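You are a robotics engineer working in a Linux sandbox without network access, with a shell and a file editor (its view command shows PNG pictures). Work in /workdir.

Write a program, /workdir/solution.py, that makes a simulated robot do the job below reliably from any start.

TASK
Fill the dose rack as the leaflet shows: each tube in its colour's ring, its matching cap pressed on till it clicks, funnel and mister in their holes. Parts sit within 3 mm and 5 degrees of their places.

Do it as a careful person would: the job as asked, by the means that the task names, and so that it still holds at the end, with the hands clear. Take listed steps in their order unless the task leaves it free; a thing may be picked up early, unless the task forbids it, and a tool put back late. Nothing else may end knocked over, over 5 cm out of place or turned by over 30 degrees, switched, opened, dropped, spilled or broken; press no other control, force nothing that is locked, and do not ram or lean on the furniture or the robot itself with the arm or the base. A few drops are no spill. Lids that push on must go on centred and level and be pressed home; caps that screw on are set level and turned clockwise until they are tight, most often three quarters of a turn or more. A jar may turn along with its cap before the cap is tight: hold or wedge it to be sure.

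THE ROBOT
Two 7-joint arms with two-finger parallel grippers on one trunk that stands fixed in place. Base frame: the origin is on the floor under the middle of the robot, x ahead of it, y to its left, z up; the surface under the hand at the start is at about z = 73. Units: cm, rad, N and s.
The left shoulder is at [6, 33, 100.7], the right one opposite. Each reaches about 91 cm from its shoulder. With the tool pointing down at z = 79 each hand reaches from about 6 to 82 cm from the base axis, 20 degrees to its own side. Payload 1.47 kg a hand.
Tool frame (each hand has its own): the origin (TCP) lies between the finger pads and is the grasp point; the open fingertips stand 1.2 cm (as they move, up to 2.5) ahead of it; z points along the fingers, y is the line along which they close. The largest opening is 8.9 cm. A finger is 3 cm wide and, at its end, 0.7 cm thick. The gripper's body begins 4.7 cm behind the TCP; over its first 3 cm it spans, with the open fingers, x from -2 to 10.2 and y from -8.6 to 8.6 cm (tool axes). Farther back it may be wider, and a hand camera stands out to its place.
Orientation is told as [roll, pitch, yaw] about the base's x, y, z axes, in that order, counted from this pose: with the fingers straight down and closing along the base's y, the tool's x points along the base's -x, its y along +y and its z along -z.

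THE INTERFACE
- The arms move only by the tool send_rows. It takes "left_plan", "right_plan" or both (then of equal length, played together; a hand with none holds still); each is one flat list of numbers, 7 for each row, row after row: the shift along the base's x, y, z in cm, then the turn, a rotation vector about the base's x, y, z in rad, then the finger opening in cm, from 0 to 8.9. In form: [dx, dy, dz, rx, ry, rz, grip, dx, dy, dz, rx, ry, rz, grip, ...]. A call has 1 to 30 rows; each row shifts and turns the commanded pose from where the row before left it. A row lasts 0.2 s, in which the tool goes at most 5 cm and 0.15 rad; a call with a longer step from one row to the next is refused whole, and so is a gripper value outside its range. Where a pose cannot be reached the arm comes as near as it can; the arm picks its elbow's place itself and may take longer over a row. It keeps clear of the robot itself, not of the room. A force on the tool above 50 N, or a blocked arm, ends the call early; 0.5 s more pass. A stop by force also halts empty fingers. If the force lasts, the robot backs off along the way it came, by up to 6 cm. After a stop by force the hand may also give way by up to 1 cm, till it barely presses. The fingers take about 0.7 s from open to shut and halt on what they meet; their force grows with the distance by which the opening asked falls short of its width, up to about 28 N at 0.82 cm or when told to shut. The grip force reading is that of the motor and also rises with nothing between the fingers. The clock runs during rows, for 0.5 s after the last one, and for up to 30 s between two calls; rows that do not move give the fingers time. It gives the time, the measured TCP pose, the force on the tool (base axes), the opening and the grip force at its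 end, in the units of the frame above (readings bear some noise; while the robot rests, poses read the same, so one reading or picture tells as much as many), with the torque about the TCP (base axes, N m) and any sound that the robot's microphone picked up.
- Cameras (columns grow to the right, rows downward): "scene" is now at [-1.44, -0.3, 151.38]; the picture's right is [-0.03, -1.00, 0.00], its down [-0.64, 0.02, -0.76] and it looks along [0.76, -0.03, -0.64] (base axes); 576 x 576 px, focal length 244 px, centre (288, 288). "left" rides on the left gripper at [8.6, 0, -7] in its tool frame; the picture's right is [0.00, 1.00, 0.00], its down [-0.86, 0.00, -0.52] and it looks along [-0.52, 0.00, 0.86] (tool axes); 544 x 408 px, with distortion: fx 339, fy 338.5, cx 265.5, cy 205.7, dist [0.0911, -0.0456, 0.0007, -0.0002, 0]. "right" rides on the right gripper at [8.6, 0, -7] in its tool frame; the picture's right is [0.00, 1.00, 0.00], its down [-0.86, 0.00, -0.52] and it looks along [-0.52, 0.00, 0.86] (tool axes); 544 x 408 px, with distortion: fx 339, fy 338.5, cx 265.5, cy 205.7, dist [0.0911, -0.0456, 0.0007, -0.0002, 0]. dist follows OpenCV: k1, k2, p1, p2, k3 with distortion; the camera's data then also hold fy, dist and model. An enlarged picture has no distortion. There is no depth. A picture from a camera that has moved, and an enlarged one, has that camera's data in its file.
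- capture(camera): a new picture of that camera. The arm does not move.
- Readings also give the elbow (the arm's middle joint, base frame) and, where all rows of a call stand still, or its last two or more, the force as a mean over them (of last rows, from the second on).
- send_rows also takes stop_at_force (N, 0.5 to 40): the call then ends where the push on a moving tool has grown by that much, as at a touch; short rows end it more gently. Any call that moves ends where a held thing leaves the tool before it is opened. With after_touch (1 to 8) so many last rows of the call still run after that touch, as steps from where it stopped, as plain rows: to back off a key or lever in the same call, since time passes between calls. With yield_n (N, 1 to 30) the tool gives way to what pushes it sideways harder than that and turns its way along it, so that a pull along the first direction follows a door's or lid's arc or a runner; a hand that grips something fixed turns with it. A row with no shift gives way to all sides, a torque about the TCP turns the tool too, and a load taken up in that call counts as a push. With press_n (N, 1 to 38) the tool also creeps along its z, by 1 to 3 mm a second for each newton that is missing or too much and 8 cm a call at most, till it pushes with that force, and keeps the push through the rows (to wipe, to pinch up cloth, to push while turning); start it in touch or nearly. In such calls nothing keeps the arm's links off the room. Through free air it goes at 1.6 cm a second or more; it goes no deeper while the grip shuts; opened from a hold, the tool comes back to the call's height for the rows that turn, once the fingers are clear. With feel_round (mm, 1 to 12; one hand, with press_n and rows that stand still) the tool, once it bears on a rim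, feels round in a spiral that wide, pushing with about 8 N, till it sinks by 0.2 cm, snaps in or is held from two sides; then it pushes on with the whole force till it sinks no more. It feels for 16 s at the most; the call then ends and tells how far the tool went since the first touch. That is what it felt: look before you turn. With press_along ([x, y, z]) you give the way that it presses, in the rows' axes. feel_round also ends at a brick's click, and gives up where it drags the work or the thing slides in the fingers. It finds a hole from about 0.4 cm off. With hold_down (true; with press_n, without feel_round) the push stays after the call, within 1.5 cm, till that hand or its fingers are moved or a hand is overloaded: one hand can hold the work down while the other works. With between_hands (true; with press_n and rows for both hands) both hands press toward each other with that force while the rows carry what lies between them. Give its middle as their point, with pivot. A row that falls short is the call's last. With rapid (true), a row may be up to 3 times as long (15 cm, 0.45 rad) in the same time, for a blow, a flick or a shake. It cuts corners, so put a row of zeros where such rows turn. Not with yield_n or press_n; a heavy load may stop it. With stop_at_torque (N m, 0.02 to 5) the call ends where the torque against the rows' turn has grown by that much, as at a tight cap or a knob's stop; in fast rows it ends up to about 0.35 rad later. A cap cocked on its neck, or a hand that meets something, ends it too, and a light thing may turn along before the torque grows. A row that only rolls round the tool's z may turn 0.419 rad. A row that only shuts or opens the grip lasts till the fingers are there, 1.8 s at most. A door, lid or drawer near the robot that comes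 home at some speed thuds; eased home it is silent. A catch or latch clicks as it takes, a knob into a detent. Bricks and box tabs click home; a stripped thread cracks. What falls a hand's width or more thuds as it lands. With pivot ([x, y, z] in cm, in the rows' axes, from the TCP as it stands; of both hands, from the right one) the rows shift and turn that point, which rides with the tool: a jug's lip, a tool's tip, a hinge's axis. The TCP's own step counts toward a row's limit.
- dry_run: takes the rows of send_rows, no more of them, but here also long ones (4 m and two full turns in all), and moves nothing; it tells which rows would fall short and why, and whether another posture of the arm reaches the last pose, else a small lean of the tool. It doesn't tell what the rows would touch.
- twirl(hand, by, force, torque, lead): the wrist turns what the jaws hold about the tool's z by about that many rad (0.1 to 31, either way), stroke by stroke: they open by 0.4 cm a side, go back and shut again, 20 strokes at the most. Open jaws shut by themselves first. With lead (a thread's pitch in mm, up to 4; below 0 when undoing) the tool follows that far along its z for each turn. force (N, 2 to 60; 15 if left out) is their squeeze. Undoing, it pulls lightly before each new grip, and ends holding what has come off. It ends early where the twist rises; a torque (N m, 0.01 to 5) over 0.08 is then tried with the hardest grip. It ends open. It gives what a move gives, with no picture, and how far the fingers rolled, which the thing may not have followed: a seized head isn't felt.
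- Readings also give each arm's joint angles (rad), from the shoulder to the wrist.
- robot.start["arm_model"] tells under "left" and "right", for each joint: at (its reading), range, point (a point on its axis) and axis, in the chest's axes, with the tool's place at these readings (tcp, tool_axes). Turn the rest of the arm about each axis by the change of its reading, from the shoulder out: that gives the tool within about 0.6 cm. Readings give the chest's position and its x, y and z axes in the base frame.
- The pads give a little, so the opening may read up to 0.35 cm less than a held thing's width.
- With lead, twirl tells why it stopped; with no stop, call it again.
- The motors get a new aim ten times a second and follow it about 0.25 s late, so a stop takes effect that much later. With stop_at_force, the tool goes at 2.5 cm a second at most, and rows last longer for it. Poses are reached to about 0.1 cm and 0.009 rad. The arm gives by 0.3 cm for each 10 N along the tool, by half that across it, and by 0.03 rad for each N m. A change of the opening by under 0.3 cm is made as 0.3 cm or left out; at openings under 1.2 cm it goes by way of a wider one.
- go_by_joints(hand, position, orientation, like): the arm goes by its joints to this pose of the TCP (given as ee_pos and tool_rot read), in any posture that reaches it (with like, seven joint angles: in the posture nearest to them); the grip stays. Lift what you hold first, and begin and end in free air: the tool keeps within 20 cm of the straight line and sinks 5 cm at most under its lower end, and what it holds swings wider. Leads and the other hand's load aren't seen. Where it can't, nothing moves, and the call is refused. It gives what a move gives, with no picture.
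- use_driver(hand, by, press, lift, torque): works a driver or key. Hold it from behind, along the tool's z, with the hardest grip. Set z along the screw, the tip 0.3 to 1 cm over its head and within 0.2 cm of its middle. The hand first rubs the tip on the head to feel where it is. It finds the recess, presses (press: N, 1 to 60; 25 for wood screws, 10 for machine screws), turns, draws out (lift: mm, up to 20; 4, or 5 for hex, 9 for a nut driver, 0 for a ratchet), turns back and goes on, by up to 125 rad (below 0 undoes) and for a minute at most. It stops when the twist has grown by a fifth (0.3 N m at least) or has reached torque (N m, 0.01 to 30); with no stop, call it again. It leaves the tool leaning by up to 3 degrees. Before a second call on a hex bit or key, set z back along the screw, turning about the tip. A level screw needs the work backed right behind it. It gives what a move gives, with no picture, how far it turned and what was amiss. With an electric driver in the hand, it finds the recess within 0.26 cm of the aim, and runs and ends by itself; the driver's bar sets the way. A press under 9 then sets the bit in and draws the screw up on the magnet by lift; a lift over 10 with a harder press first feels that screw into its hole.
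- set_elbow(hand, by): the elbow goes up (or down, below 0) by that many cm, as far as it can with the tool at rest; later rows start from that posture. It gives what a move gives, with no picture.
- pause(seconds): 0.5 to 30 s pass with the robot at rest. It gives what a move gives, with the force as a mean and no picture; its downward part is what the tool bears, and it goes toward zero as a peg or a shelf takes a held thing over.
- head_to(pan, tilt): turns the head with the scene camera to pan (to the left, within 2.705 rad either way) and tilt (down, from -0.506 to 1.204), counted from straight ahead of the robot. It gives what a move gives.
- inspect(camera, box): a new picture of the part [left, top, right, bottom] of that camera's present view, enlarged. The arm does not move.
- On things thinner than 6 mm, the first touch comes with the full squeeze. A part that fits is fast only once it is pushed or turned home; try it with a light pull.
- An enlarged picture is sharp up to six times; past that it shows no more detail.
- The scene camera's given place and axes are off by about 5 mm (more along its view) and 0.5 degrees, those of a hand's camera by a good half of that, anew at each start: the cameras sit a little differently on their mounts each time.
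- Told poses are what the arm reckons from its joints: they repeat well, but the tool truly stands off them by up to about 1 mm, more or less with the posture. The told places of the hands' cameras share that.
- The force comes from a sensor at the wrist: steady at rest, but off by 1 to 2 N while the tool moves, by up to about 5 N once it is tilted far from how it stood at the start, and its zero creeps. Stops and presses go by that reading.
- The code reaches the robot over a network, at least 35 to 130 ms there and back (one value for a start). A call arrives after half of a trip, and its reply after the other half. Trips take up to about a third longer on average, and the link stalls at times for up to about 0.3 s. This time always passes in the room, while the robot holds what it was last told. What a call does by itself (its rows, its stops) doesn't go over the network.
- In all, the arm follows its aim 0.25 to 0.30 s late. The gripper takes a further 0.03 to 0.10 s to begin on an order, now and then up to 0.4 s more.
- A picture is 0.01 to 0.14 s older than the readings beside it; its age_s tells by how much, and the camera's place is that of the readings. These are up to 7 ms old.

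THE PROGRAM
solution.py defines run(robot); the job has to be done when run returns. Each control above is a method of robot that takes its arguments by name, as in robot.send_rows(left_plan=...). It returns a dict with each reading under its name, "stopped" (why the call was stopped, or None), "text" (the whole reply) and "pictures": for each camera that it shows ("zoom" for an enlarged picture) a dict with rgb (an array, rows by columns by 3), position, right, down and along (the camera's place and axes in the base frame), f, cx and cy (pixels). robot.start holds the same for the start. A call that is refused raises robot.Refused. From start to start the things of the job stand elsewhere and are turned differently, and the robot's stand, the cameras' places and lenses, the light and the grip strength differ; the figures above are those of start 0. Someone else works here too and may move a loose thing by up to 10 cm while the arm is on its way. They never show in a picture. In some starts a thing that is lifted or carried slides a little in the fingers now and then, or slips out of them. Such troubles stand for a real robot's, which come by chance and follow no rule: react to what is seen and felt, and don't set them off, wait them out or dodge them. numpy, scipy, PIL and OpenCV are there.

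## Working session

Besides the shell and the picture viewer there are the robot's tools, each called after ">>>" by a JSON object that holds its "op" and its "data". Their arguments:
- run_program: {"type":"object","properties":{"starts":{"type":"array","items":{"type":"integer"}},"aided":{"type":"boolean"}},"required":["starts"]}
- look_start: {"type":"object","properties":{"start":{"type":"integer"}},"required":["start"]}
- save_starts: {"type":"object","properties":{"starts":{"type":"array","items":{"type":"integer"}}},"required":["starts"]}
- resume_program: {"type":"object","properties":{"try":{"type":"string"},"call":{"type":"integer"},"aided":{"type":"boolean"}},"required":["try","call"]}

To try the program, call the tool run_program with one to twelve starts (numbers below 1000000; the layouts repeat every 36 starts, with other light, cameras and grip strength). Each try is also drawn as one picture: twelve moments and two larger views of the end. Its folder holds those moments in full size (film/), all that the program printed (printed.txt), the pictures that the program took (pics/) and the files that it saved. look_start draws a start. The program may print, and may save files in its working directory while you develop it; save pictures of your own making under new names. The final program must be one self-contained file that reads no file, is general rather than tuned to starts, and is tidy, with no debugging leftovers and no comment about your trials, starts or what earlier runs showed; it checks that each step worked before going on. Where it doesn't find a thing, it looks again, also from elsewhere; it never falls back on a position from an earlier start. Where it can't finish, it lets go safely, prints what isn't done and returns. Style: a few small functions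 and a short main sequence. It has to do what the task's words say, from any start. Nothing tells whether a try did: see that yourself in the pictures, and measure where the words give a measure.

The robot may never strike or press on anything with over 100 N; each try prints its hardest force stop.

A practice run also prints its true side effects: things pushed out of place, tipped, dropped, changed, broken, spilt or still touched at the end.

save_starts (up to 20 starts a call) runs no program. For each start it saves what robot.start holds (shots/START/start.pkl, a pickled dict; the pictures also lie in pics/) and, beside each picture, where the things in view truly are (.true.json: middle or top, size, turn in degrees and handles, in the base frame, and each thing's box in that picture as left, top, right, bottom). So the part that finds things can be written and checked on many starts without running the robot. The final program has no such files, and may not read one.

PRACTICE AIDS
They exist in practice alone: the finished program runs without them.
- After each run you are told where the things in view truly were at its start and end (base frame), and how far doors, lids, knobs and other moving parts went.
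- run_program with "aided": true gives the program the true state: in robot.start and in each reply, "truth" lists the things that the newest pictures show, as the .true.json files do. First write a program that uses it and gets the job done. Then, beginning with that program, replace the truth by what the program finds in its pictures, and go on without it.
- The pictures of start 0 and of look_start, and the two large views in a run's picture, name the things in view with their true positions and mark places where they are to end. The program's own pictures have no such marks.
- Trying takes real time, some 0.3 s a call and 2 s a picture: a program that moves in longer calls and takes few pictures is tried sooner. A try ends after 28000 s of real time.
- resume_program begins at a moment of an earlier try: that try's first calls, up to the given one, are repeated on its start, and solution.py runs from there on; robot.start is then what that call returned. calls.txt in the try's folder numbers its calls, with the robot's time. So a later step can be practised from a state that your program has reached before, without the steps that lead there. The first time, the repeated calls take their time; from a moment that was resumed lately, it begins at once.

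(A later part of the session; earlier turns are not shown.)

```bash
cd /workdir; cat src/60_plan*
```

```text
# ---------------------------------------------------------------- planning

class Space:
    """Height maps of the bench, widened by ever larger margins."""
    CELL, CORNER, MARGINS = .25, np.array([-10, -100]), (.25, .6, 1.2)

    def __init__(self, bench, *without):
        x, y = np.meshgrid(np.arange(520), np.arange(800), indexing="ij", sparse=True)
        x, y = x * self.CELL + self.CORNER[0], y * self.CELL + self.CORNER[1]
        places = np.stack(np.broadcast_arrays(x, y, TABLE), -1)
        ground = TABLE + MAT_THICKNESS * (margin_within(MAT, bench.mat, places) > -.3)
        things = np.where((x > 100) | (y < -84), 130, np.where(abs(y) > 70, TABLE + 6, 0)).astype(np.float32)
        points = np.vstack([*bench.clouds(*without), apply(bench.mat, MAT_STUDS)])
        np.maximum.at(things, self.cells(points), points[:, 2])
        self.maps = []
        for margin in self.MARGINS:
            disc = cv2.getStructuringElement(cv2.MORPH_ELLIPSE, (int(margin / self.CELL) * 2 + 3,) * 2)
            self.maps.append(np.maximum(cv2.dilate(things, disc) + .7 * margin, ground + .15 + .1 * margin))

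    def cells(self, points):
        cells = np.clip(((points[..., :2] - self.CORNER) / self.CELL + .5).astype(int), 0, [519, 799])
        return cells[..., 0], cells[..., 1]

    def room(self, arm, poses, points):
        """How many of the margins the tool's points and the wrist keep at each pose."""
        wrist, forearm = (v[:, None] for v in arm.posture(poses)[:2])
        belly = np.vstack([circle(3.5, -4.5, 6), circle(5.5, -1, 6)])
        points = np.hstack([apply(poses, points), *(wrist - back * forearm + belly for back in (0, 7, 14))])
        cells = self.cells(points)
        return sum((points[..., 2] > heights[cells]).all(1) for heights in self.maps)


def grips_of(part):
    """Tool poses in a part's frame that hold it well between the pads, and what speaks against each."""
    radius, low, high = part.band
    tip = fingertip(2 * radius)
    pitches = np.radians([0, *np.outer([10, 20, 30, 40, 50, 90, 130, 140, 150], [1, -1]).ravel(), 180])
    pitch, height, bite = grid(pitches, steps(low - 1.3, high + 1.3, .8), [-.3, .2, .8, 1.5]).T
    rotation = turn(np.outer(pitch, [0, 1, 0])) @ FINGERS_DOWN
    grips = frame(np.outer(height, UP) + rotation[..., 2] * (bite - tip)[:, None], rotation)
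    inverse = np.linalg.inv(grips)
    x, _, z = np.moveaxis(apply(inverse, np.outer(np.arange(low + .05, high, .1), UP)), -1, 0)
    contact = .1 * np.sum((abs(x) < 1.4) & (z < tip - .1) & (z > tip - 4), 1)
    depth = -apply(inverse, part.shape.hull)[..., 2].min(1)
    good = (contact > .75) & (depth < 3.5)
    cost = 1.5 * (1 - np.minimum(contact / min(high - low, 2.4), 1)) + .25 * np.maximum(depth, 0)
    return grips[good], cost[good]


def aimed(pose, grip, like):
    """The tool's pose for a grip on a part at a pose, spun about the part's axis to be most like another."""
    tools = pose @ spins(720) @ grip
    return tools[np.argmax(np.sum(tools[:, :3, :3] * like[:3, :3], (1, 2)))]


def holds(space, arm, part, pose, grips, play):
    """For each grip on a part at a pose: the least cost of any spin, and the tool's pose for it."""
    tools = pose @ spins(48) @ grips[:, None]
    costs = arm.strain(tools) + arm.strain(shifted(tools, 8 * UP)) / 2 + 8 * tools[..., 2, 1] ** 2
    costs[costs > costs.min(1, keepdims=True) + 9] = np.inf
    within = np.isfinite(costs)
    points = gripper_points(2 * part.band[0] + play, fingertip(2 * part.band[0]))
    if within.any():
        rooms = np.concatenate([space.room(arm, some, points) for some in chunks(tools[within])])
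        costs[within] += np.array([np.inf, 2.5, .7, 0])[rooms]
    best = np.arange(len(grips)), np.argmin(costs, 1)
    return costs[best], tools[best]


def viewpoints(space, arm, target, distance, count):
    """Tool poses that aim the hand's camera down at a point, from different sides."""
    leans = grid(steps(-.6, .6, .2), steps(-.6, .6, .2), [0])
    tools = tool_frame(np.zeros(3), leans[:, None], np.arange(24) * np.pi / 12).reshape(-1, 4, 4)
    tools = shifted(tools, target - rotate(tools, [HAND_CAMERA + distance * HAND_SIGHT])[:, 0])
    sights = rotate(tools, [HAND_SIGHT])[:, 0]
    costs = 3 * arm.strain(tools) + 3 * angle_between(sights, -UP) ** 2
    points = gripper_points(WIDE, fingertip(WIDE))
    costs[(space.room(arm, tools, points) < 3) | (apply(tools, points)[..., 2].min(1) < OVER_ALL)] = np.inf
    for _ in range(count):
        best = np.argmin(costs)
        if costs[best] < np.inf:
            yield tools[best]
        costs += (2 * np.exp(-(angle_between(sights, sights[best]) / .5) ** 2)
                  + 2 * np.exp(-(angle_between(tools[:, :3, 1], tools[best, :3, 1]) / 1.2) ** 2))


def spare_spot(bench, part):
    """The roomiest flat place in front of both arms."""
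    spots = grid(np.arange(32, 60, 1.5), np.arange(-30, 31, 1.5), [TABLE])
    others = np.vstack([cloud[::5] for cloud in bench.clouds(part)])
    room = cKDTree(others[:, :2]).query(spots[:, :2])[0]
    flat = abs(margin_within(MAT, bench.mat, spots)) > 5.5
    worth = np.minimum(room, 15) - .12 * abs(spots[:, 1]) - .15 * abs(spots[:, 0] - 41) - 99 * ~flat
    spot = spots[np.argmax(worth)]
    return np.array([*spot[:2], bench.level(spot)])


@dataclass
class Trip:
    cost: float
    arm: Arm
    part: Part
    grip: np.ndarray        # the tool in the part's frame
    take: np.ndarray        # the tool when it grips
    leave: np.ndarray       # the tool when it lets go
    stop: np.ndarray        # the part then; None if that is its place in the rack


class Planner:
    """Finds the trips that bring one part to its place: straight, or by way of a spare spot."""

    def __init__(self, bench, arms, part, without=()):
        self.bench, self.arms, self.part = bench, arms, part
        self.space = Space(bench, part, *without)
        self.grips, self.grip_costs = grips_of(part)

    def takes(self):
        """For each arm that can get at the part: its grips, their costs and the tool's poses."""
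        result = []
        for arm in self.arms:
            costs, tools = holds(self.space, arm, self.part, self.part.pose, self.grips, GRASP_PLAY)
            for failed in self.part.failures:
                costs += 2 * (np.sum(tools[:, :3, :3] * failed[:3, :3], (1, 2)) > 2.9)
            good = np.isfinite(costs)
            if good.any():
                result.append((arm, self.grips[good], (costs + self.grip_costs)[good], tools[good]))
        return result

    def leaves(self, arm, stop, grips):
        if stop is not None:
            return holds(self.space, arm, self.part, stop, grips, GRASP_PLAY)
        costs, tools = holds(self.space, arm, self.part, self.bench.seat(self.part), grips, RELEASE_PLAY)
        camera = apply(grips, [HAND_CAMERA])[:, 0]
        blind = np.maximum(1 - np.hypot(camera[:, 0], camera[:, 1]) / 6.5, 0)
        askew = angle_between(grips[:, :3, 2], -UP) ** 2 * (12 if self.part.is_cap else 1)
        return costs + 14 * blind + askew, tools

    def stops(self):
        """The rack and the spare poses, each with the cost of the trips still needed from there."""
        spot = spare_spot(self.bench, self.part)
        stops = [None] + [shifted(rest, spot) for tilt in self.part.tilts for rest in self.part.rests(tilt, 12)]
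        costs = np.array([np.concatenate([self.leaves(arm, stop, self.grips)[0] + self.grip_costs / 2
                                          for arm in self.arms]) for stop in stops])
        legs = np.min(costs[:, None] + costs, -1) + 2.5
        remaining = np.r_[0, np.full(len(stops) - 1, np.inf)]
        for _ in range(3):
            remaining = np.minimum(remaining, np.min(legs + remaining, 1))
        return list(zip(stops, np.minimum(remaining, 99)))

    def trips(self, takes, stops):
        """The first trips, cheapest first."""
        trips = []
        for arm, grips, costs, tools in takes:
            for stop, rest in stops:
                more, leaves = self.leaves(arm, stop, grips)
                trips += [Trip(cost, arm, self.part, *poses, stop)
                          for cost, *poses in zip(costs + more + rest, grips, tools, leaves) if cost < np.inf]
        return sorted(trips, key=lambda trip: trip.cost)

    def best(self, takes=None):
        takes = takes or self.takes()
        trips = self.trips(takes, [(None, 0)])
        if takes and (not trips or trips[0].cost > 5):
            trips = self.trips(takes, self.stops())
        return first_workable(trip for trip in trips if trip.cost < 99)

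    def aside(self):
        takes = self.takes()
        return first_workable(self.trips(takes, self.stops()[1:])) if takes else None


def first_workable(trips):
    """The first trip whose poses the robot itself finds within reach."""
    refused = []
    for trip in trips:
        turns = np.array([trip.take, trip.leave])[:, :3, :3]
        if len(refused) < 12 and not any(arm is trip.arm and np.allclose(turns, other, atol=.1)
                                         for arm, other in refused):
            lifted = shifted(np.array([trip.take, trip.leave]), 8 * UP)
            if trip.arm.can_follow([lifted[0], trip.take, *lifted, trip.leave]):
                return trip
            refused.append((trip.arm, turns))
    return None


def clearing_trip(bench, arms, part):
    """A trip that takes a loose thing out of the way to a part."""
    loose = [other for other in bench.known() if other is not part and not other.placed and other.trips < MOST_TRIPS]
    loose.sort(key=lambda other: np.linalg.norm(other.centre - part.centre))
    for group in [[other] for other in loose[:5]] + [loose[:count] for count in (2, 3, 4, 6, 18)]:
        if Planner(bench, arms, part, group).best():
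            trip = next(filter(None, (Planner(bench, arms, other).aside() for other in group)), None)
            if trip:
                return trip
    return None


def next_trip(bench, arms):
    """The listed order holds unless a later part of the same step is much easier to get."""
    for parts in bench.pending():
        trips = []
        for part in sorted(parts, key=lambda part: margin_within(RACK, bench.rack, part.centre) < 0):
            trips += filter(None, [Planner(bench, arms, part).best()])
            if trips and trips[-1].cost < 9:
                break
        trip = min(trips, key=lambda trip: trip.cost, default=None)
        trip = trip or next(filter(None, (clearing_trip(bench, arms, part) for part in parts)), None)
        if trip:
            return trip
    return None
```

```bash
cd /workdir; cat src/70_cell* src/80_trips*; cat dev/tail.py
```

```text
# ---------------------------------------------------------------- getting about and looking

class Cell:
    """The robot at its bench: it gets about, and keeps what is known of the bench up to date."""

    def __init__(self, robot):
        self.robot, self.readings = robot, dict(robot.start)
        self.arms = [Arm(robot, self.readings, side) for side in ("left", "right")]
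        self.cameras, self.bench, self.scene = Cameras(robot), Bench(), None

    def travel(self, arm, goal):
        """Goes up, across over whatever may stand on the table, and down; False if stopped."""
        points = arm.points
        start, end = raised(np.array([arm.pose, goal]), points, OVER_ALL)
        for limit in (99, 72, 66, 60):
            inner = [shifted(pose, [min(limit - pose[0, 3], 0), 0, 0]) for pose in (start, end)]
            across = raised(arm.path([*inner, end], start=start), points, OVER_ALL)
            if self.bench.leaflet is None or self.bench.clear_of_leaflet(apply(across, points)):
                break
        path = np.concatenate([arm.path([start]), across[1:], arm.path([goal], start=end)[1:]])
        return len(path) < 2 or not arm.send(arm.rows(path))

    def park(self):
        for arm in self.arms:
            if np.linalg.norm(arm.pose[:3, 3] - arm.park_pose()[:3, 3]) > 2:
                self.travel(arm, arm.park_pose())

    def look(self, arm, shade=.4):
        view = self.cameras.look(arm.side, self.scene)
        view.shade = shade
        view.fingers = [apply(arm.pose, finger_points(arm.opening, fingertip(arm.opening), .25))]
        return view

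    def look_round(self, arm, target, distance, count):
        views = []
        arm.grip = WIDE
        for pose in viewpoints(Space(self.bench), arm, target, distance, count):
            if arm.can_follow([pose]) and self.travel(arm, pose):
                views.append(self.look(arm, .75))
        return views

    def overview(self, count):
        """Views of the whole work area, each half from the hand on its side."""
        views = []
        for arm in self.arms:
            views += self.look_round(arm, np.array([self.bench.mat[0, 3] + 3, 24 * arm.sign, TABLE]), 42, count)
            self.park()
        return views

    def find_furnishings(self):
        """Finds the rack, the mat and the leaflet; the head turns a little for each new try."""
        for pan in (0, .15, -.15):
            self.readings.update(self.robot.head_to(pan=pan, tilt=.87))
            self.scene = self.cameras.look("scene")
            if self.bench.find_rack(self.scene) and self.bench.find_mat_and_leaflet(self.scene):
                return True
        return False

    def calibrate(self):
        """Shows the rack to all cameras till they agree on where it is."""
        for _ in range(3):
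            self.park()
            if not self.find_furnishings():
                return False
            views = []
            for arm in self.arms:
                views += self.look_round(arm, self.bench.rack[:3, 3], 26, 3)
                self.park()
            views.append(self.scene)
            rack, misfit = self.cameras.calibrate(views, [self.bench.rack_in(view, 1)[0] for view in views])
            if misfit < .7:
                self.bench.set_rack(rack)
                return self.bench.find_mat_and_leaflet(self.scene)
            self.cameras.mounts = dict.fromkeys(self.cameras.mounts, np.eye(4))
        return False

    def survey(self):
        """Checks that everything is still where it was, and seeks what is not."""
        bench = self.bench
        self.park()
        self.scene = self.cameras.look("scene")
        if not (bench.track_rack(self.scene) or bench.find_rack(self.scene)):
            return False
        bench.forget(bench.gone(self.scene, .6))
        for count in (1, 3):
            sought = [part for part in bench.parts.values() if part.pose is None and part.searches < 2]
            if sought:
                bench.find_parts([self.scene, *self.overview(count)], sought)
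        return True


# ---------------------------------------------------------------- handling

def holding(trip):
    return trip.arm.grip == 0 and abs(trip.arm.opening - 2 * trip.part.band[0]) < .4


def set_held(trip, pose):
    """Notes that the part in the hand is at this pose."""
    trip.grip = np.linalg.inv(pose) @ trip.arm.pose
    trip.arm.load = apply(np.linalg.inv(trip.grip), trip.part.shape.hull[::7])


def held_pose(trip):
    return trip.arm.pose @ np.linalg.inv(trip.grip)


def let_go(trip, play):
    trip.arm.set_grip(max(trip.arm.opening, 2 * trip.part.band[0]) + play)
    trip.arm.load = np.empty((0, 3))


def fetch(cell, trip):
    """Looks at the part from close by, and grips it if all is as planned."""
    arm, part, bench = trip.arm, trip.part, cell.bench
    arm.grip = 2 * part.band[0] + GRASP_PLAY
    if not cell.travel(arm, raised(trip.take @ frame([0, 0, -4]), arm.points, OVER_LOOSE)):
        return False
    if not bench.confirm(cell.look(arm), part):
        return False
    take = aimed(part.pose, trip.grip, trip.take)
    if not Space(bench, part).room(arm, take[None], gripper_points(arm.grip - .3, fingertip(arm.grip)))[0]:
        return False
    arm.move(raised(take, arm.points, OVER_LOOSE), raised(take, arm.points, part.cloud[:, 2].max() + .8))
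    if arm.move(take, speed=.5, stop_at_force=5):
        return False
    arm.set_grip(0)
    if not holding(trip):
        let_go(trip, GRASP_PLAY)
        return False
    across = arm.pose[:3, 1]
    set_held(trip, shifted(part.pose, across * ((arm.pose[:3, 3] - part.centre) @ across)))
    return True


def measure_grip(view, trip):
    """Sees how the part sits in the fingers now; False if it is not made out."""
    shape, tool, pose = trip.part.shape, trip.arm.pose, held_pose(trip)
    axes = tool[:3, :3]
    view.screen(view.fingers)
    steady, match = best_fit([view], shape, pose[None], [.3, .2, .15, .005, .005, .005], axes)
    slides = grid(steps(-1, 1, .5), [0], steps(-1, 2, .5), [0], steps(-.45, .45, .15), [0])
    poses = nudged(pose, slides @ np.kron(np.eye(2), axes.T), apply(tool, 1.5 * UP))
    slid, better = best_fit([view], shape, promising(view, shape, poses, 12), [.5, .2, .5, .01, .1, .01], axes)
    if max(match, better) > .25:
        set_held(trip, slid if better > 1.1 * match else steady)
    return max(match, better) > .25


def sight_seat(cell, trip):
    """Measures the held part and its place in one picture; gives that place, or None."""
    bench, part, view = cell.bench, trip.part, cell.look(trip.arm)
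    if not measure_grip(view, trip):
        return None
    part.pose = held_pose(trip)
    rack, match = bench.rack_in(view, .3)
    if match < .25:
        return None
    bench.set_rack(rack)
    if not part.name.endswith("cap"):
        return rack @ part.slot
    tube = bench.parts[part.name.replace("cap", "tube")]
    view.screen(bench.clouds(tube) + view.fingers)
    pose = fit([view], tube.shape, tube.pose[None], [.06, .06, .01, .004, .004, .004], reaches=(.3, .15, .08))[0]
    return pose @ np.linalg.inv(tube.slot) @ part.slot


def gap(trip, seat):
    """How far the held part still is from its seat, along the way in."""
    return (held_pose(trip)[:3, 3] - seat[:3, 3]) @ seat[:3, 2]


def over(trip, seat, height):
    """The tool's pose that holds the part so far out of its seat."""
    return aimed(seat @ frame(height * UP), trip.grip, trip.arm.pose)


def press(arm, way, force, **options):
    arm.send(np.tile([0, 0, 0, 0, 0, 0, arm.grip], (8, 1)), press_n=force, press_along=list(way), **options)


def insert(cell, trip, seat):
    """Brings the held part down into its seat; True if it got there."""
    arm, part = trip.arm, trip.part
    arm.move(over(trip, seat, part.sunk + 1.5))
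    if arm.move(over(trip, seat, part.sunk + .6), speed=.5, stop_at_force=4):
        return False
    seat = sight_seat(cell, trip)
    if seat is None:
        return False
    arm.sounds, down = "", -seat[:3, 2]
    arm.move(over(trip, seat, part.sunk + .3))
    arm.move(over(trip, seat, -.5), speed=.3, stop_at_force=4)
    if holding(trip) and gap(trip, seat) > part.sunk - .3:
        press(arm, down, 8, feel_round=4)
    if holding(trip) and .3 < gap(trip, seat) < part.sunk - .3:
        press(arm, down, 10)
    if not holding(trip) or gap(trip, seat) > .45:
        return False
    if not part.name.endswith("cap"):
        return True
    for force in (16, 27, 38):
        if "snap" not in arm.sounds:
            press(arm, down, force)
    return "snap" in arm.sounds


def set_down(cell, trip):
    """Sets the held part on the table, as gently as a touch."""
    arm = trip.arm
    cell.travel(arm, raised(trip.leave, arm.points, OVER_ALL))
    if holding(trip):
        measure_grip(cell.look(arm), trip)
        leave = aimed(trip.stop, trip.grip, trip.leave)
        arm.move(shifted(leave, 1.5 * UP))
        arm.move(shifted(leave, -2 * UP), speed=.3, stop_at_force=3)
    trip.part.pose = cell.bench.settled(trip.part, held_pose(trip)) if holding(trip) else None
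    let_go(trip, GRASP_PLAY)


def deliver(cell, trip):
    """Takes the held part to its place, planning anew if it slid or the rack was moved."""
    arm, part, bench = trip.arm, trip.part, cell.bench
    origin = Trip(0, arm, part, trip.grip, trip.take, trip.take, part.pose)
    for _ in range(4):
        if trip.stop is not None:
            break
        cell.travel(arm, raised(trip.leave, arm.points, OVER_ALL))
        seat = sight_seat(cell, trip) if holding(trip) else None
        if seat is not None and np.linalg.norm((over(trip, seat, 0) - trip.leave)[:3, 3]) < 1.2:
            if insert(cell, trip, seat):
                part.placed, part.pose = True, bench.rack @ part.slot
                return let_go(trip, RELEASE_PLAY)
        if not holding(trip):
            part.pose = None
            return let_go(trip, GRASP_PLAY)
        origin.grip = trip.grip
        if seat is None:
            cell.park()
            bench.track_rack(view := cell.cameras.look("scene")) or bench.find_rack(view)
        trip = Planner(bench, cell.arms, part).best(arm, trip.grip) or origin
    return set_down(cell, origin if trip.stop is None else trip)


def run(robot):
    cell = Cell(robot)
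    bench = cell.bench
    if cell.calibrate():
        while cell.survey() and (pending := bench.pending()):
            trip = next_trip(bench, cell.arms, pending)
            if trip is None:
                for part in pending:
                    part.trips += 4
                continue
            trip.part.trips += 1
            if fetch(cell, trip):
                deliver(cell, trip)
            else:
                trip.part.failures.append(trip.take)
    cell.park()
    left = [part.name for part in bench.parts.values() if not part.placed]
    print("Not done: " + ", ".join(left) if left else "The rack is filled.")


# ======== development logging (not in the final program)
import pickle as _pk, time as _tm, traceback as _tb
np.set_printoptions(precision=2, suppress=True, linewidth=200)
_LOG = []; _ST = {'n': 0, 't0': _tm.time(), 'time': 0, 'out': []}
def _say(*a):
    line = f"[{_ST['n']} t{_ST['time']:.0f} r{_tm.time()-_ST['t0']:.0f}] " + ' '.join(str(x) for x in a)
    _ST['out'].append(line)
    if _ST.get('echo'): print(line, flush=True)
def _pp(P):
    if P is None: return 'None'
    z = P[:3, 2]; return f"{P[:3,3]} tilt{np.degrees(np.arccos(np.clip(z[2],-1,1))):.1f} az{np.degrees(np.arctan2(z[1],z[0])):.0f}"
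class _Rec:
    def __init__(s, r):
        s.r = r; s.start = r.start; s.Refused = r.Refused
    def __getattr__(s, name):
        def call(**kw):
            _ST['n'] += 1
            if _ST['time'] > 1500: raise KeyboardInterrupt('dev time limit')
            try: rep = getattr(s.r, name)(**kw)
            except s.Refused as e:
                _LOG.append((name, kw, str(e))); _say('REFUSED', name, e); raise
            keep = dict(rep)
            if keep.get('pictures'): keep['pictures'] = {k: {**v, 'rgb': None} for k, v in keep['pictures'].items()}
            _LOG.append((name, kw, keep)); _ST['time'] = rep.get('time', _ST['time'])
            if 'truth' in rep: _ST['truth'] = rep['truth']
            if name == 'dry_run' and 'fall short' in rep['text'] or name == 'dry_run' and _ST.setdefault('dry', 0) < 2: _ST['dry'] = _ST.get('dry', 0) + 1; _say('   dry', rep['text'][:260].replace('\n', ' | '))
            if name == 'send_rows':
                h = 'left' if 'left_plan' in kw else 'right'; o = {k: v for k, v in kw.items() if 'plan' not in k and k != 'press_along'}
                extra = [l[:150] for l in rep['text'].splitlines() if not l.startswith(('time', 'left_', 'right_', 'chest', 'head ', 'truth')) and 'as much as was asked' not in l and 'joints allow' not in l]
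                if o or rep['stopped'] or extra: _say('   send', h[0], o, 'STOP' if rep['stopped'] else '', rep[h + '_ee_pos'], 'F', rep[h + '_ft_force'], 'o', rep[h + '_opening'], extra)
            return rep
        return call
def _wrap(owner, name, after):
    f = owner[name] if isinstance(owner, dict) else getattr(owner, name)
    def g(*a, **k):
        r = f(*a, **k); after(r, *a, **k); return r
    if isinstance(owner, dict): owner[name] = g
    else: setattr(owner, name, g)
_G = globals(); _FITS = []
_wrap(_G, 'best_fit', lambda r, *a, **k: _FITS.append(r))
_wrap(Cameras, 'calibrate', lambda r, s, *a: _say('calibrated', _pp(r[0]), 'misfit', round(r[1], 2), {k: (m[:3, 3], 1000 * Rotation.from_matrix(m[:3, :3]).as_rotvec()) for k, m in s.mounts.items()}))
_wrap(Bench, 'find_mat_and_leaflet', lambda r, s, v: _say('mat', r, _pp(s.mat), 'leaflet', _pp(s.leaflet), 'rack', _pp(s.rack)))
_wrap(Bench, 'find_part', lambda r, s, v, p: _say('  find', p.name, len(v), _pp(r[0]), round(r[1], 2)))
_wrap(Bench, 'rack_in', lambda r, s, v, d: _say('  rack', v.camera[0], _pp(r[0]), round(r[1], 2)))
_wrap(Bench, 'gone', lambda r, s, v, d: r and _say('  GONE', v.camera, [p.name for p in r]))
_wrap(Bench, 'confirm', lambda r, s, v, p: _say('  confirm', r, _pp(_FITS[-1][0]), round(_FITS[-1][1], 2)))
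_wrap(_G, 'next_trip', lambda t, b, a, pend: _say('TRIP', [p.name for p in pend] if t is None else f"{t.part.name} {t.arm.side} c{t.cost:.1f} beta{np.degrees(np.arctan2(-t.grip[0,2],-t.grip[2,2])):.0f} grip{t.grip[:3,3]} from {_pp(t.part.pose)} stop {_pp(t.stop)}"))
_wrap(_G, 'fetch', lambda r, c, t: _say('  fetch', r, t.arm.opening, _pp(np.linalg.inv(t.grip))))
_wrap(_G, 'measure_grip', lambda r, v, t: _say('  grip', r, *[f"{_pp(np.linalg.inv(t.arm.pose) @ f[0])} {f[1]:.2f} |" for f in _FITS[-2:]]))
_wrap(_G, 'sight_seat', lambda r, c, t: _say('  seat', _pp(r), 'held', _pp(held_pose(t))))
_wrap(_G, 'insert', lambda r, c, t, s: _say('  INSERT', r, 'gap', round(gap(t, s), 2), _pp(held_pose(t))))
_wrap(_G, 'set_down', lambda r, c, t: _say('  set down', _pp(t.part.pose)))
_SNAP = {}
_wrap(Cell, '__init__', lambda r, s, robot: _ST.update(cell=s))
def _snap(v, s, name, *a):
    b = _ST['cell'].bench
    _SNAP[_ST['n']] = dict(camera=name, mount=s.mounts[name].copy(), grey=s.greys[name], rack=b.rack, mat=b.mat, leaflet=b.leaflet, parts={p.name: (p.pose, p.placed) for p in b.parts.values()}, trip=_ST.get('trip') and (_ST['trip'].part.name, _ST['trip'].grip, _ST['trip'].take, _ST['trip'].leave))
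_wrap(Cameras, 'look', _snap)
for _n in ('fetch', 'sight_seat', 'set_down'):
    _G[_n] = (lambda f: lambda c, t: (_ST.update(trip=t), f(c, t))[1])(_G[_n])
_run = run
def run(robot):
    try: _run(_Rec(robot))
    except BaseException: _say(_tb.format_exc()); print(_tb.format_exc()[-900:])
    finally:
        if not _ST.get('echo'):
            open('log.txt', 'w').write('\n'.join(_ST['out']) + '\n')
            st = dict(robot.start); _pk.dump((st, _LOG, _SNAP), open('replies.pkl', 'wb'))
```

```bash
cd /workdir; cat /tmp/a.py; cat dev/rep.py; cat dev/t_plan.py; cat dev/sum.py; cat dev/sh.sh; cat dev/build.sh; ls; ls runs 2>/dev/null | tail
```

```text
exec(open('/workdir/dev/rep.py').read())
for s in(int(sys.argv[1]),):
    R=Run(f'010_start{s}'); lo=50 if s==9 else 26; ns=[n for n in sorted(R.snap) if lo<n<lo+12]; V=[R.view(n) for n in ns]; B=R.bench(ns[-1]); T=truth(s); t0=time.time()
    f=B.find_part; sc={}
    def g(v,p):
        r=f(v,p); sc[p.name]=r[1]; return r
    B.find_part=g; B.find_parts(V,list(B.parts.values()))
    print(s,f'{time.time()-t0:.0f}s',[(n,round(float(sc[n]),2),None if p.pose is None else round(float(np.linalg.norm(p.centre-T[n]['centre'])),1)) for n,p in B.parts.items()])
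print({p.name:len(grips_of(p)[0]) for p in all_parts().values()})
exec(open('/workdir/dev/vis.py').read())
import pickle,re,os
np.set_printoptions(precision=2,suppress=True,linewidth=200)
def pp(P):
    z=P[:3,2]; return f"{P[:3,3]} tilt{np.degrees(np.arccos(np.clip(z[2],-1,1))):.1f} az{np.degrees(np.arctan2(z[1],z[0])):.0f}"
class Run:
    def __init__(s,name):
        s.dir=glob.glob(f'/workdir/runs/{name}*')[0] if not os.path.isdir('/workdir/runs/'+name) else '/workdir/runs/'+name
        d=pickle.load(open(s.dir+'/replies.pkl','rb')); s.start,s.log=d[:2]; s.snap=d[2] if len(d)>2 else None
        s.files={int(os.path.basename(f).split('_')[0]):f for f in glob.glob(s.dir+'/pics/*zoom.png')}
        s.num={}; k=0
        zs=sorted(s.files); 
        for i,(name,kw,rep) in enumerate(s.log):
            if name=='inspect' and k<len(zs): s.num[i+1]=zs[k]; k+=1
    def pic(s,n):
        name,kw,rep=s.log[n-1]; p=dict(rep['pictures']['zoom']); p['rgb']=np.array(Image.open(s.files[s.num[n]]).convert('RGB')); return p
    def readings(s,n):
        r=dict(s.start)
        for name,kw,rep in s.log[:n]:
            if isinstance(rep,dict) and name not in('dry_run',): r.update({k:v for k,v in rep.items() if k!='pictures'})
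        return r
    def arm(s,n,side=None): return Arm(None,s.readings(n),side or s.log[n-1][1]['camera'])
    def view(s,n,mount=None,grey=None):
        cam=s.log[n-1][1]['camera']; p=s.pic(n)
        if cam=='scene':
            t=[s.pic(n-2),s.pic(n-1),p]; p={**t[0],'rgb':np.hstack([x['rgb'] for x in t])}
        sn=s.snap[n] if s.snap else s.cams[cam]
        v=View(cam,p,sn['mount'] if mount is None else mount,sn['grey'] if grey is None else grey)
        if cam!='scene':
            a=s.arm(n); v.shade=.4 if a.opening<8.5 else .75; v.tool=a.pose; v.fingers=[apply(a.pose,finger_points(a.opening,fingertip(a.opening),.25))]
        return v
    def bench(s,n):
        sn=s.snap[n]; b=Bench(); b.rack,b.mat,b.leaflet=sn['rack'],sn['mat'],sn['leaflet']
        for k,(pose,placed) in sn['parts'].items(): b.parts[k].pose,b.parts[k].placed=pose,placed
        return b
class Stop(BaseException): pass
class Replay:
    class Refused(Exception): pass
    def __init__(s,run,upto): s.R,s.n,s.upto,s.start=run,0,upto,run.start
    def __getattr__(s,name):
        def call(**kw):
            s.n+=1
            if s.n>s.upto: raise Stop()
            nm,k,rep=s.R.log[s.n-1]; assert nm==name,(s.n,nm,name)
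            if isinstance(rep,str): raise s.Refused(rep)
            return {**rep,'pictures':{'zoom':s.R.pic(s.n)}} if name=='inspect' else rep
        return call
def hsv_stats(v,shape,P,out,key=''):
    pts,w,paint=shape.skin(P[None],v.eye); px,d=v.project(pts); ok=((w>.15)&v.sees(px,d))[0]
    hsv=cv2.cvtColor(v.sample(px[0]).reshape(1,-1,3),cv2.COLOR_RGB2HSV)[0]
    for name,pt in PAINTS.items():
        m=ok&(paint==pt).all(1)
        if m.sum()>3 and name!='plug':
            h=(hsv[m,0]-pt[0]+180)%360-180+pt[0]; out.setdefault((name,key),[]).append([np.median(h),np.median(hsv[m,1]),np.median(hsv[m,2])])
def show_stats(out):
    for k,v in sorted(out.items()):
        q=np.percentile(v,[3,50,97],axis=0).T; print(f'{k[0]:7}{k[1]:10} n{len(v):3} h',q[0].round(),'s',q[1],'v',q[2],PAINTS[k[0]])
def held_prior(R,n):
    v=R.view(n); name,grip,take,leave=R.snap[n]['trip']; b=R.bench(n); return v,b,b.parts[name],v.tool@np.linalg.inv(grip)
def gamma(v):
    import copy; v=copy.copy(v); v.rgb=np.clip(v.rgb,0,9)**.7*1.1; return v
def looks(R,a=0,b=1e9): return [n for n in sorted(R.snap) if a<=n<=b and R.snap[n]['camera']!='scene' and R.arm(n).opening<8.5]
exec(open('/workdir/dev/vis.py').read())
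import pickle,os
# offline planning on the true layouts (headings of lying things are taken as pointing away from the mat)
Arm.can_follow=lambda self,g: True
def bench_of(s):
    T=truth(s); b=Bench(); st=pickle.load(open(f'/workdir/shots/{s}/start.pkl','rb'))
    v=View('scene',st['pictures']['scene'],np.eye(4),1.); g=np.median(v.sample(v.project(grid(np.arange(32,42),np.arange(-35,35),[73]))[0]),0)
    v=View('scene',st['pictures']['scene'],np.eye(4),g)
    r=T['rack']; b.rack=frame(np.array(r['centre'])+[0,0,1.8],turn(UP*np.radians(r['yaw']+90)))
    f=f'/workdir/mine/furn{s}.pkl'
    if os.path.exists(f): b.mat,b.leaflet=pickle.load(open(f,'rb'))
    else:
        b.find_mat_and_leaflet(v); m=b.mat[:3,3]; M=frame([round((m[0]-1)/5)*5+1,round((m[1]-2.5)/5)*5+2.5,74])
        if s==31 or b.leaflet is None:
            M=frame([66,2.5,74]) if s==31 else M; b.leaflet=M@frame([27.3,7,12.3],turn([0,-1.05,0]))
        else: b.leaflet=shifted(b.leaflet,M[:3,3]-m)
        b.mat=M; pickle.dump((b.mat,b.leaflet),open(f,'wb'))
    for n,t in T.items():
        if n=='rack': continue
        p=b.parts[n]; c=np.array(t['centre'])
        if t['tilt']>40:
            h=np.radians(t['yaw']+90); d=np.array([np.cos(h),np.sin(h),0])
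            e=abs(c-b.mat[:3,3])[:2]-MAT.half; k=np.argmax(e)
            if d[k]*(c-b.mat[:3,3])[k]<0: h+=np.pi
            P=frame(rotation=turn(UP*h)@turn([0,np.radians(t['tilt']),0]))
        else: P=frame(rotation=turn([0,-np.radians(t['tilt']),0]))
        p.pose=shifted(P,c-apply(P,p.shape.middle))
        if 'cap' not in n or t['tilt']<3:
            p.pose=b.settled(p,p.pose); p.pose[2,3]+=max(0,np.max(b.level(p.cloud)-p.cloud[:,2]))*(.5 if t['tilt']>40 else 0)
    return b,[Arm(None,st,x) for x in('left','right')]
clearing0=clearing_trip
if os.environ.get("NOCLEAR"): clearing_trip=lambda *a: None
if __name__=="__main__":
  for s in [int(a) for a in sys.argv[1:]] or range(36):
    b,arms=bench_of(s); out=f'{s}:'; t0=time.time()
    for k in range(40):
        pend=next((x for x in b.pending() if x),[])
        t=next_trip(b,arms)
        if t is None: break
        t.part.trips+=1; beta=np.degrees(np.arctan2(-t.grip[0,2],-t.grip[2,2]))
        if t.cost>(6 if t.part.is_cap else 3) or t.stop is not None or t.part not in pend: out+=f" | {t.part.name} {t.arm.side[0]} c{t.cost:.1f} b{beta:.0f}"+('' if t.stop is None else f"->spot{t.stop[:2,3].round()}t{np.degrees(np.arccos(t.stop[2,2])):.0f}")+('' if t.part in pend else ' CLEAR' if t.stop is not None else ' ORDER!')
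        t.part.placed=t.stop is None; t.part.pose=b.seat(t.part) if t.stop is None else t.stop
    left=[p.name for p in b.known() if not p.placed]
    if left: out+=f' FAIL{left}'
    print(f'{time.time()-t0:.0f}s',out,flush=True)
import sys,re,glob
# one line per trip
for d in sys.argv[1:]:
  for f in sorted(glob.glob(f'/workdir/runs/{d}*/log.txt')):
    print('==',f.split('/')[-2]); line=''
    for l in open(f):
        m=re.match(r'\[(\d+) t(\d+) r(\d+)\] +(.*)',l)
        if not m: continue
        n,t,r,x=m.groups()
        if x.startswith('TRIP'):
            print(line); x=re.sub(r' grip\[.*?\]','',x[5:]); x=re.sub(r' +',' ',x).replace(' stop None','').replace('from ',''); x=re.sub(r'(\.\d)\d',r'\1',x); x=re.sub(r' tilt0\.\d az-?\d+','',x); line=f'{n} t{t} {x}:'
        elif x.startswith('calibrated'): line+=' cal'+x[10:x.index('{')]
        elif x.startswith('confirm'): line+=' c'+x.split()[-1]+('' if 'True' in x else '!')
        elif x.startswith('fetch False'): line+=' FETCH-FAIL'
        elif x.startswith('grip'):
            s=[float(v) for v in re.findall(r'(\d\.\d\d) \|',x)]; line+=f' g{s[0]:.2f}'[0:2]+f'{s[0]:.2f}'[1:]+(f'/SLID{s[1]:.2f}' if s[1]>1.1*s[0] else '')
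        elif x.startswith('seat None'): line+=' NOSEAT'
        elif x.startswith('INSERT'): line+=(' IN' if 'True' in x else ' INSERT-FAIL')+x.split()[3]
        elif x.startswith('GONE'): line+=' '+x
        elif x.startswith('set down'): line+=' setdown'
        elif x.startswith('REFUSED'): line+=' '+x[:100]
        elif x.startswith('dry') and 'every row' not in x: line+=' dry!'
        elif x.startswith('send'):
            if 'feel_round' in x: line+=' feel'
            elif 'press_n' in x: line+=' p'+re.search(r"press_n': (\d+)",x).group(1)
            for h in re.findall(r"heard: ([^']*)",x): line+=f' <{h}>'
            for h in re.findall(r"stopped in row \d+ \(\w+ hand\): ([^'\"]{0,60})",x):
                if 'it sank' not in h: line+=f' STOP@{n}({h})'
    print(line); print('end',n,t,r)
show () 
{ 
    awk -v a=$2 -v b=$3 '{n=substr($1,2)+0} n>=a&&n<=b' runs/$1/log.txt | cut -c1-${4:-250}
}
#!/bin/sh
# dev/build.sh [final] : concatenates src into solution.py
cd /workdir; cat src/*.py > solution.py; [ "$1" = final ] || cat ${TAIL:-dev/tail.py} >> solution.py
python -c "import ast;ast.parse(open('/workdir/solution.py').read())" && wc -l solution.py
dev
mine
pics
runs
shots
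solution.py
src
start0
008_start54
008_start55
008_start56
008_start57
008_start63
008_start64
009_start0
010_start10
010_start3
010_start9
```

```bash
cd /workdir; sed -i "s/None if p.pose is None else/None if p.pose is None or n not in T else/" /tmp/a.py; (timeout 500 python /tmp/a.py 10 > /tmp/a10.txt 2>&1 &) ; timeout 500 python /tmp/a.py 3; sleep 5; cat /tmp/a10.txt
```

```text
3 17s [('white tube', 0.68, 0.1), ('white cap', 0.67, None), ('orange tube', 0.84, 0.1), ('orange cap', 0.82, None), ('purple tube', 0.58, 0.2), ('purple cap', 0.72, None), ('green tube', 0.68, 0.1), ('green cap', 0.68, 0.2), ('pink tube', 0.7, 0.1), ('pink cap', 0.75, 0.4), ('blue tube', 0.62, 0.2), ('blue cap', 0.75, 0.1), ('yellow tube', 0.79, 0.1), ('yellow cap', 0.71, 0.3), ('red tube', 0.71, 0.2), ('red cap', 0.79, 0.1), ('mister', 0.76, 0.1), ('funnel', 0.72, 0.3)]
{'white tube': 558, 'white cap': 260, 'orange tube': 558, 'orange cap': 260, 'purple tube': 558, 'purple cap': 260, 'green tube': 558, 'green cap': 260, 'pink tube': 558, 'pink cap': 260, 'blue tube': 558, 'blue cap': 260, 'yellow tube': 558, 'yellow cap': 260, 'red tube': 558, 'red cap': 260, 'mister': 458, 'funnel': 200}
10 16s [('white tube', 0.69, 0.1), ('white cap', 0.65, None), ('orange tube', 0.86, 0.0), ('orange cap', 0.78, None), ('purple tube', 0.74, 0.0), ('purple cap', 0.61, None), ('green tube', 0.7, 0.1), ('green cap', 0.76, 0.0), ('pink tube', 0.75, 0.1), ('pink cap', 0.67, 0.0), ('blue tube', 0.59, 0.1), ('blue cap', 0.87, 0.1), ('yellow tube', 0.86, 0.1), ('yellow cap', 0.83, 0.1), ('red tube', 0.81, 0.0), ('red cap', 0.82, 0.1), ('mister', 0.75, 0.1), ('funnel', 0.58, 0.1)]
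{'white tube': 558, 'white cap': 260, 'orange tube': 558, 'orange cap': 260, 'purple tube': 558, 'purple cap': 260, 'green tube': 558, 'green cap': 260, 'pink tube': 558, 'pink cap': 260, 'blue tube': 558, 'blue cap': 260, 'yellow tube': 558, 'yellow cap': 260, 'red tube': 558, 'red cap': 260, 'mister': 458, 'funnel': 200}
```

```bash
cd /workdir; python dev/sum.py 010_start3 | cut -c1-220 | head -40
```

```text
== 010_start3
 cal [56.57 -2.48 77.49] tilt0.2 az-147 misfit 0.7 
38 t64 white tube left c0.2 beta-0 [69.5 26.5 73.9]: c0.13! FETCH-FAIL
53 t108 white tube left c0.2 beta-10 [69.6 26.5 73.9]: c0.83 g.65 g.68 IN0.0
71 t138 orange tube right c0.2 beta10 [ 71.5 -15.0 73.9]: c0.82 g.85 g.83 IN0.03
89 t167 purple tube right c0.2 beta10 [ 75.3 -21.7 73.9]: c0.51 g.91 g.89 IN-0.02
107 t197 green tube left c0.0 beta-0 [66.3 39.2 73.9]: c0.48 g.67 g.68 IN0.03
125 t227 white cap right c2.8 beta-0 [ 50.3 -23.8 73.9]: c0.66 g.69 g.66 p16 p27 <snap> IN-0.07
145 t256 orange cap right c2.5 beta-0 [40.6 14.4 72.9]: c0.91 g.83 g.88 p16 <snap> IN-0.16
164 t285 purple cap left c4.3 beta-10 [42.5 28. 72.9]: c0.83 FETCH-FAIL
171 t292 purple cap right c6.2 beta-0 [42.5 28.0 72.7] tilt1.0 az-76: c0.79 FETCH-FAIL
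178 t304 purple cap left c5.0 beta-30 [42.5 28.1 72.9]: c0.82 g.60/SLID0.71 g.76 NOSEAT INSERT-FAIL1.31 g.73 g.79 feel p16 p27 <snap> IN-0.19
205 t345 green cap right c5.1 beta-30 [ 41.6 -37.9 72.9]: c0.87 g.64 NOSEAT g.70/SLID0.79 NOSEAT g.79 NOSEAT g.73 NOSEAT g.86 setdown
248 t413 green cap right c4.5 beta-10 [ 41.6 -37.7 73. ]: c0.86 g.73 NOSEAT g.78 NOSEAT g.73 NOSEAT g.79 NOSEAT g.91 setdown
291 t478 green cap right c4.5 beta-10 [ 41.8 -37.7 73. ]: c0.88 g.76 NOSEAT g.79 NOSEAT g.78 NOSEAT g.79 NOSEAT g.90 setdown
334 t542 green cap right c4.4 beta-10 [ 42.1 -37.8 73. ]: c0.88 FETCH-FAIL
341 t550 green cap right c5.1 beta-30 [ 42.3 -37.8 72.9]: c0.89 g.62 NOSEAT g.82 setdown
364 t591 green cap left c3.0 beta-0 [35.0 0.0 73. ]: c0.87 g.76 g.83 p16 p27 <snap> IN-0.19
384 t623 pink tube left c0.5 beta10 [72.6 4.3 73.9]: c0.18! FETCH-FAIL
399 t652 pink tube left c0.7 beta-20 [72.6 4.3 73.9]: c0.74 g.76 g.78 IN0.03
418 t687 blue tube right c0.9 beta10 [ 61.5 -22.7 73.9]: c0.3 g.59 NOSEAT g.59 g.52 NOSEAT INSERT-FAIL2.84 g.57 NOSEAT g.57 NOSEAT g.57 setdown
460 t740 blue tube right c0.9 beta10 [ 61.6 -22.6 74. ]: c0.21 g.53 g.40 NOSEAT INSERT-FAIL2.81 g.50 g.39 NOSEAT INSERT-FAIL2.8 g.46 NOSEAT g.49 g.38 NOSEAT INSERT-FAIL2.77 g.52 setdown
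500 t790 blue tube right c0.9 beta10 [ 61.7 -22.6 74. ]: c0.26 g.48/SLID0.54 NOSEAT g.53 NOSEAT g.55 NOSEAT g.57 NOSEAT g.61 setdown
543 t846 blue tube right c0.9 beta-10 [ 61.6 -22.5 74. ]: c0.71 g.80 g.78 IN0.1
561 t875 yellow tube right c1.5 beta-30 [73.8 -0.8 74.0]: c0.82 g.83 g.85 IN-0.04 GONE scene ['funnel']
588 t926 red tube right c0.9 beta10 [ 63.1 -30.2 73.9]: c0.65 g.77 NOSEAT g.75 NOSEAT g.76 NOSEAT g.76 NOSEAT g.83 setdown
631 t994 red tube right c0.9 beta10 [ 63.0 -30.0 74. ]: c0.61 g.81 NOSEAT g.81 NOSEAT g.79 NOSEAT g.78 NOSEAT g.79 setdown
674 t1055 red tube right c0.9 beta10 [ 63.2 -30.0 74. ]: c0.65 g.77 NOSEAT g.75 NOSEAT g.74 NOSEAT g.73 NOSEAT g.80 setdown
717 t1121 red tube right c0.9 beta10 [ 63.1 -30.2 74. ]: c0.6 g.84 NOSEAT g.80 NOSEAT g.80 NOSEAT g.81 NOSEAT g.82 setdown
760 t1181 red tube right c0.9 beta-10 [ 63.3 -30.1 74. ]: c0.78 g.82 g.79 NOSEAT INSERT-FAIL2.8 g.82 g.80 NOSEAT INSERT-FAIL2.87 g.80 g.80 NOSEAT INSERT-FAIL2.75 g.83 g.80 NOSEAT INSERT-FAIL2.84 g.80 setdown
801 t1237 red tube right c0.9 beta-10 [ 63.3 -30.1 74. ]: c0.76 g.81 g.79 NOSEAT INSERT-FAIL2.83 g.78 g.79 NOSEAT INSERT-FAIL2.79 g.80 g.79 NOSEAT INSERT-FAIL2.83 g.81 g.78 NOSEAT INSERT-FAIL2.84 g.77 setdown
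842 t1293 red tube right c0.9 beta10 [ 63.3 -30.1 74. ]: c0.7 g.81 NOSEAT g.80 NOSEAT g.79 NOSEAT g.81 NOSEAT g.88 setdown
886 t1363 red tube right c0.9 beta10 [ 63.1 -30.1 74. ]: c0.61 g.83 NOSEAT g.83 NOSEAT g.83 NOSEAT g.84 NOSEAT g.84 setdown
929 t1423 red tube right c0.9 beta-10 [ 63.3 -30.0 74. ]: c0.77 g.84 g.78 NOSEAT INSERT-FAIL2.87 g.84 g.81 NOSEAT INSERT-FAIL2.84 g.82 g.81 NOSEAT INSERT-FAIL2.79 g.86 g.78 NOSEAT INSERT-FAIL2.89 g.84 setdown
969 t1474 red tube right c0.9 beta10 [ 63.3 -30.1 74. ]: c0.62 g.81 NOSEAT g.80 NOSEAT
end 985 1502 2366
```

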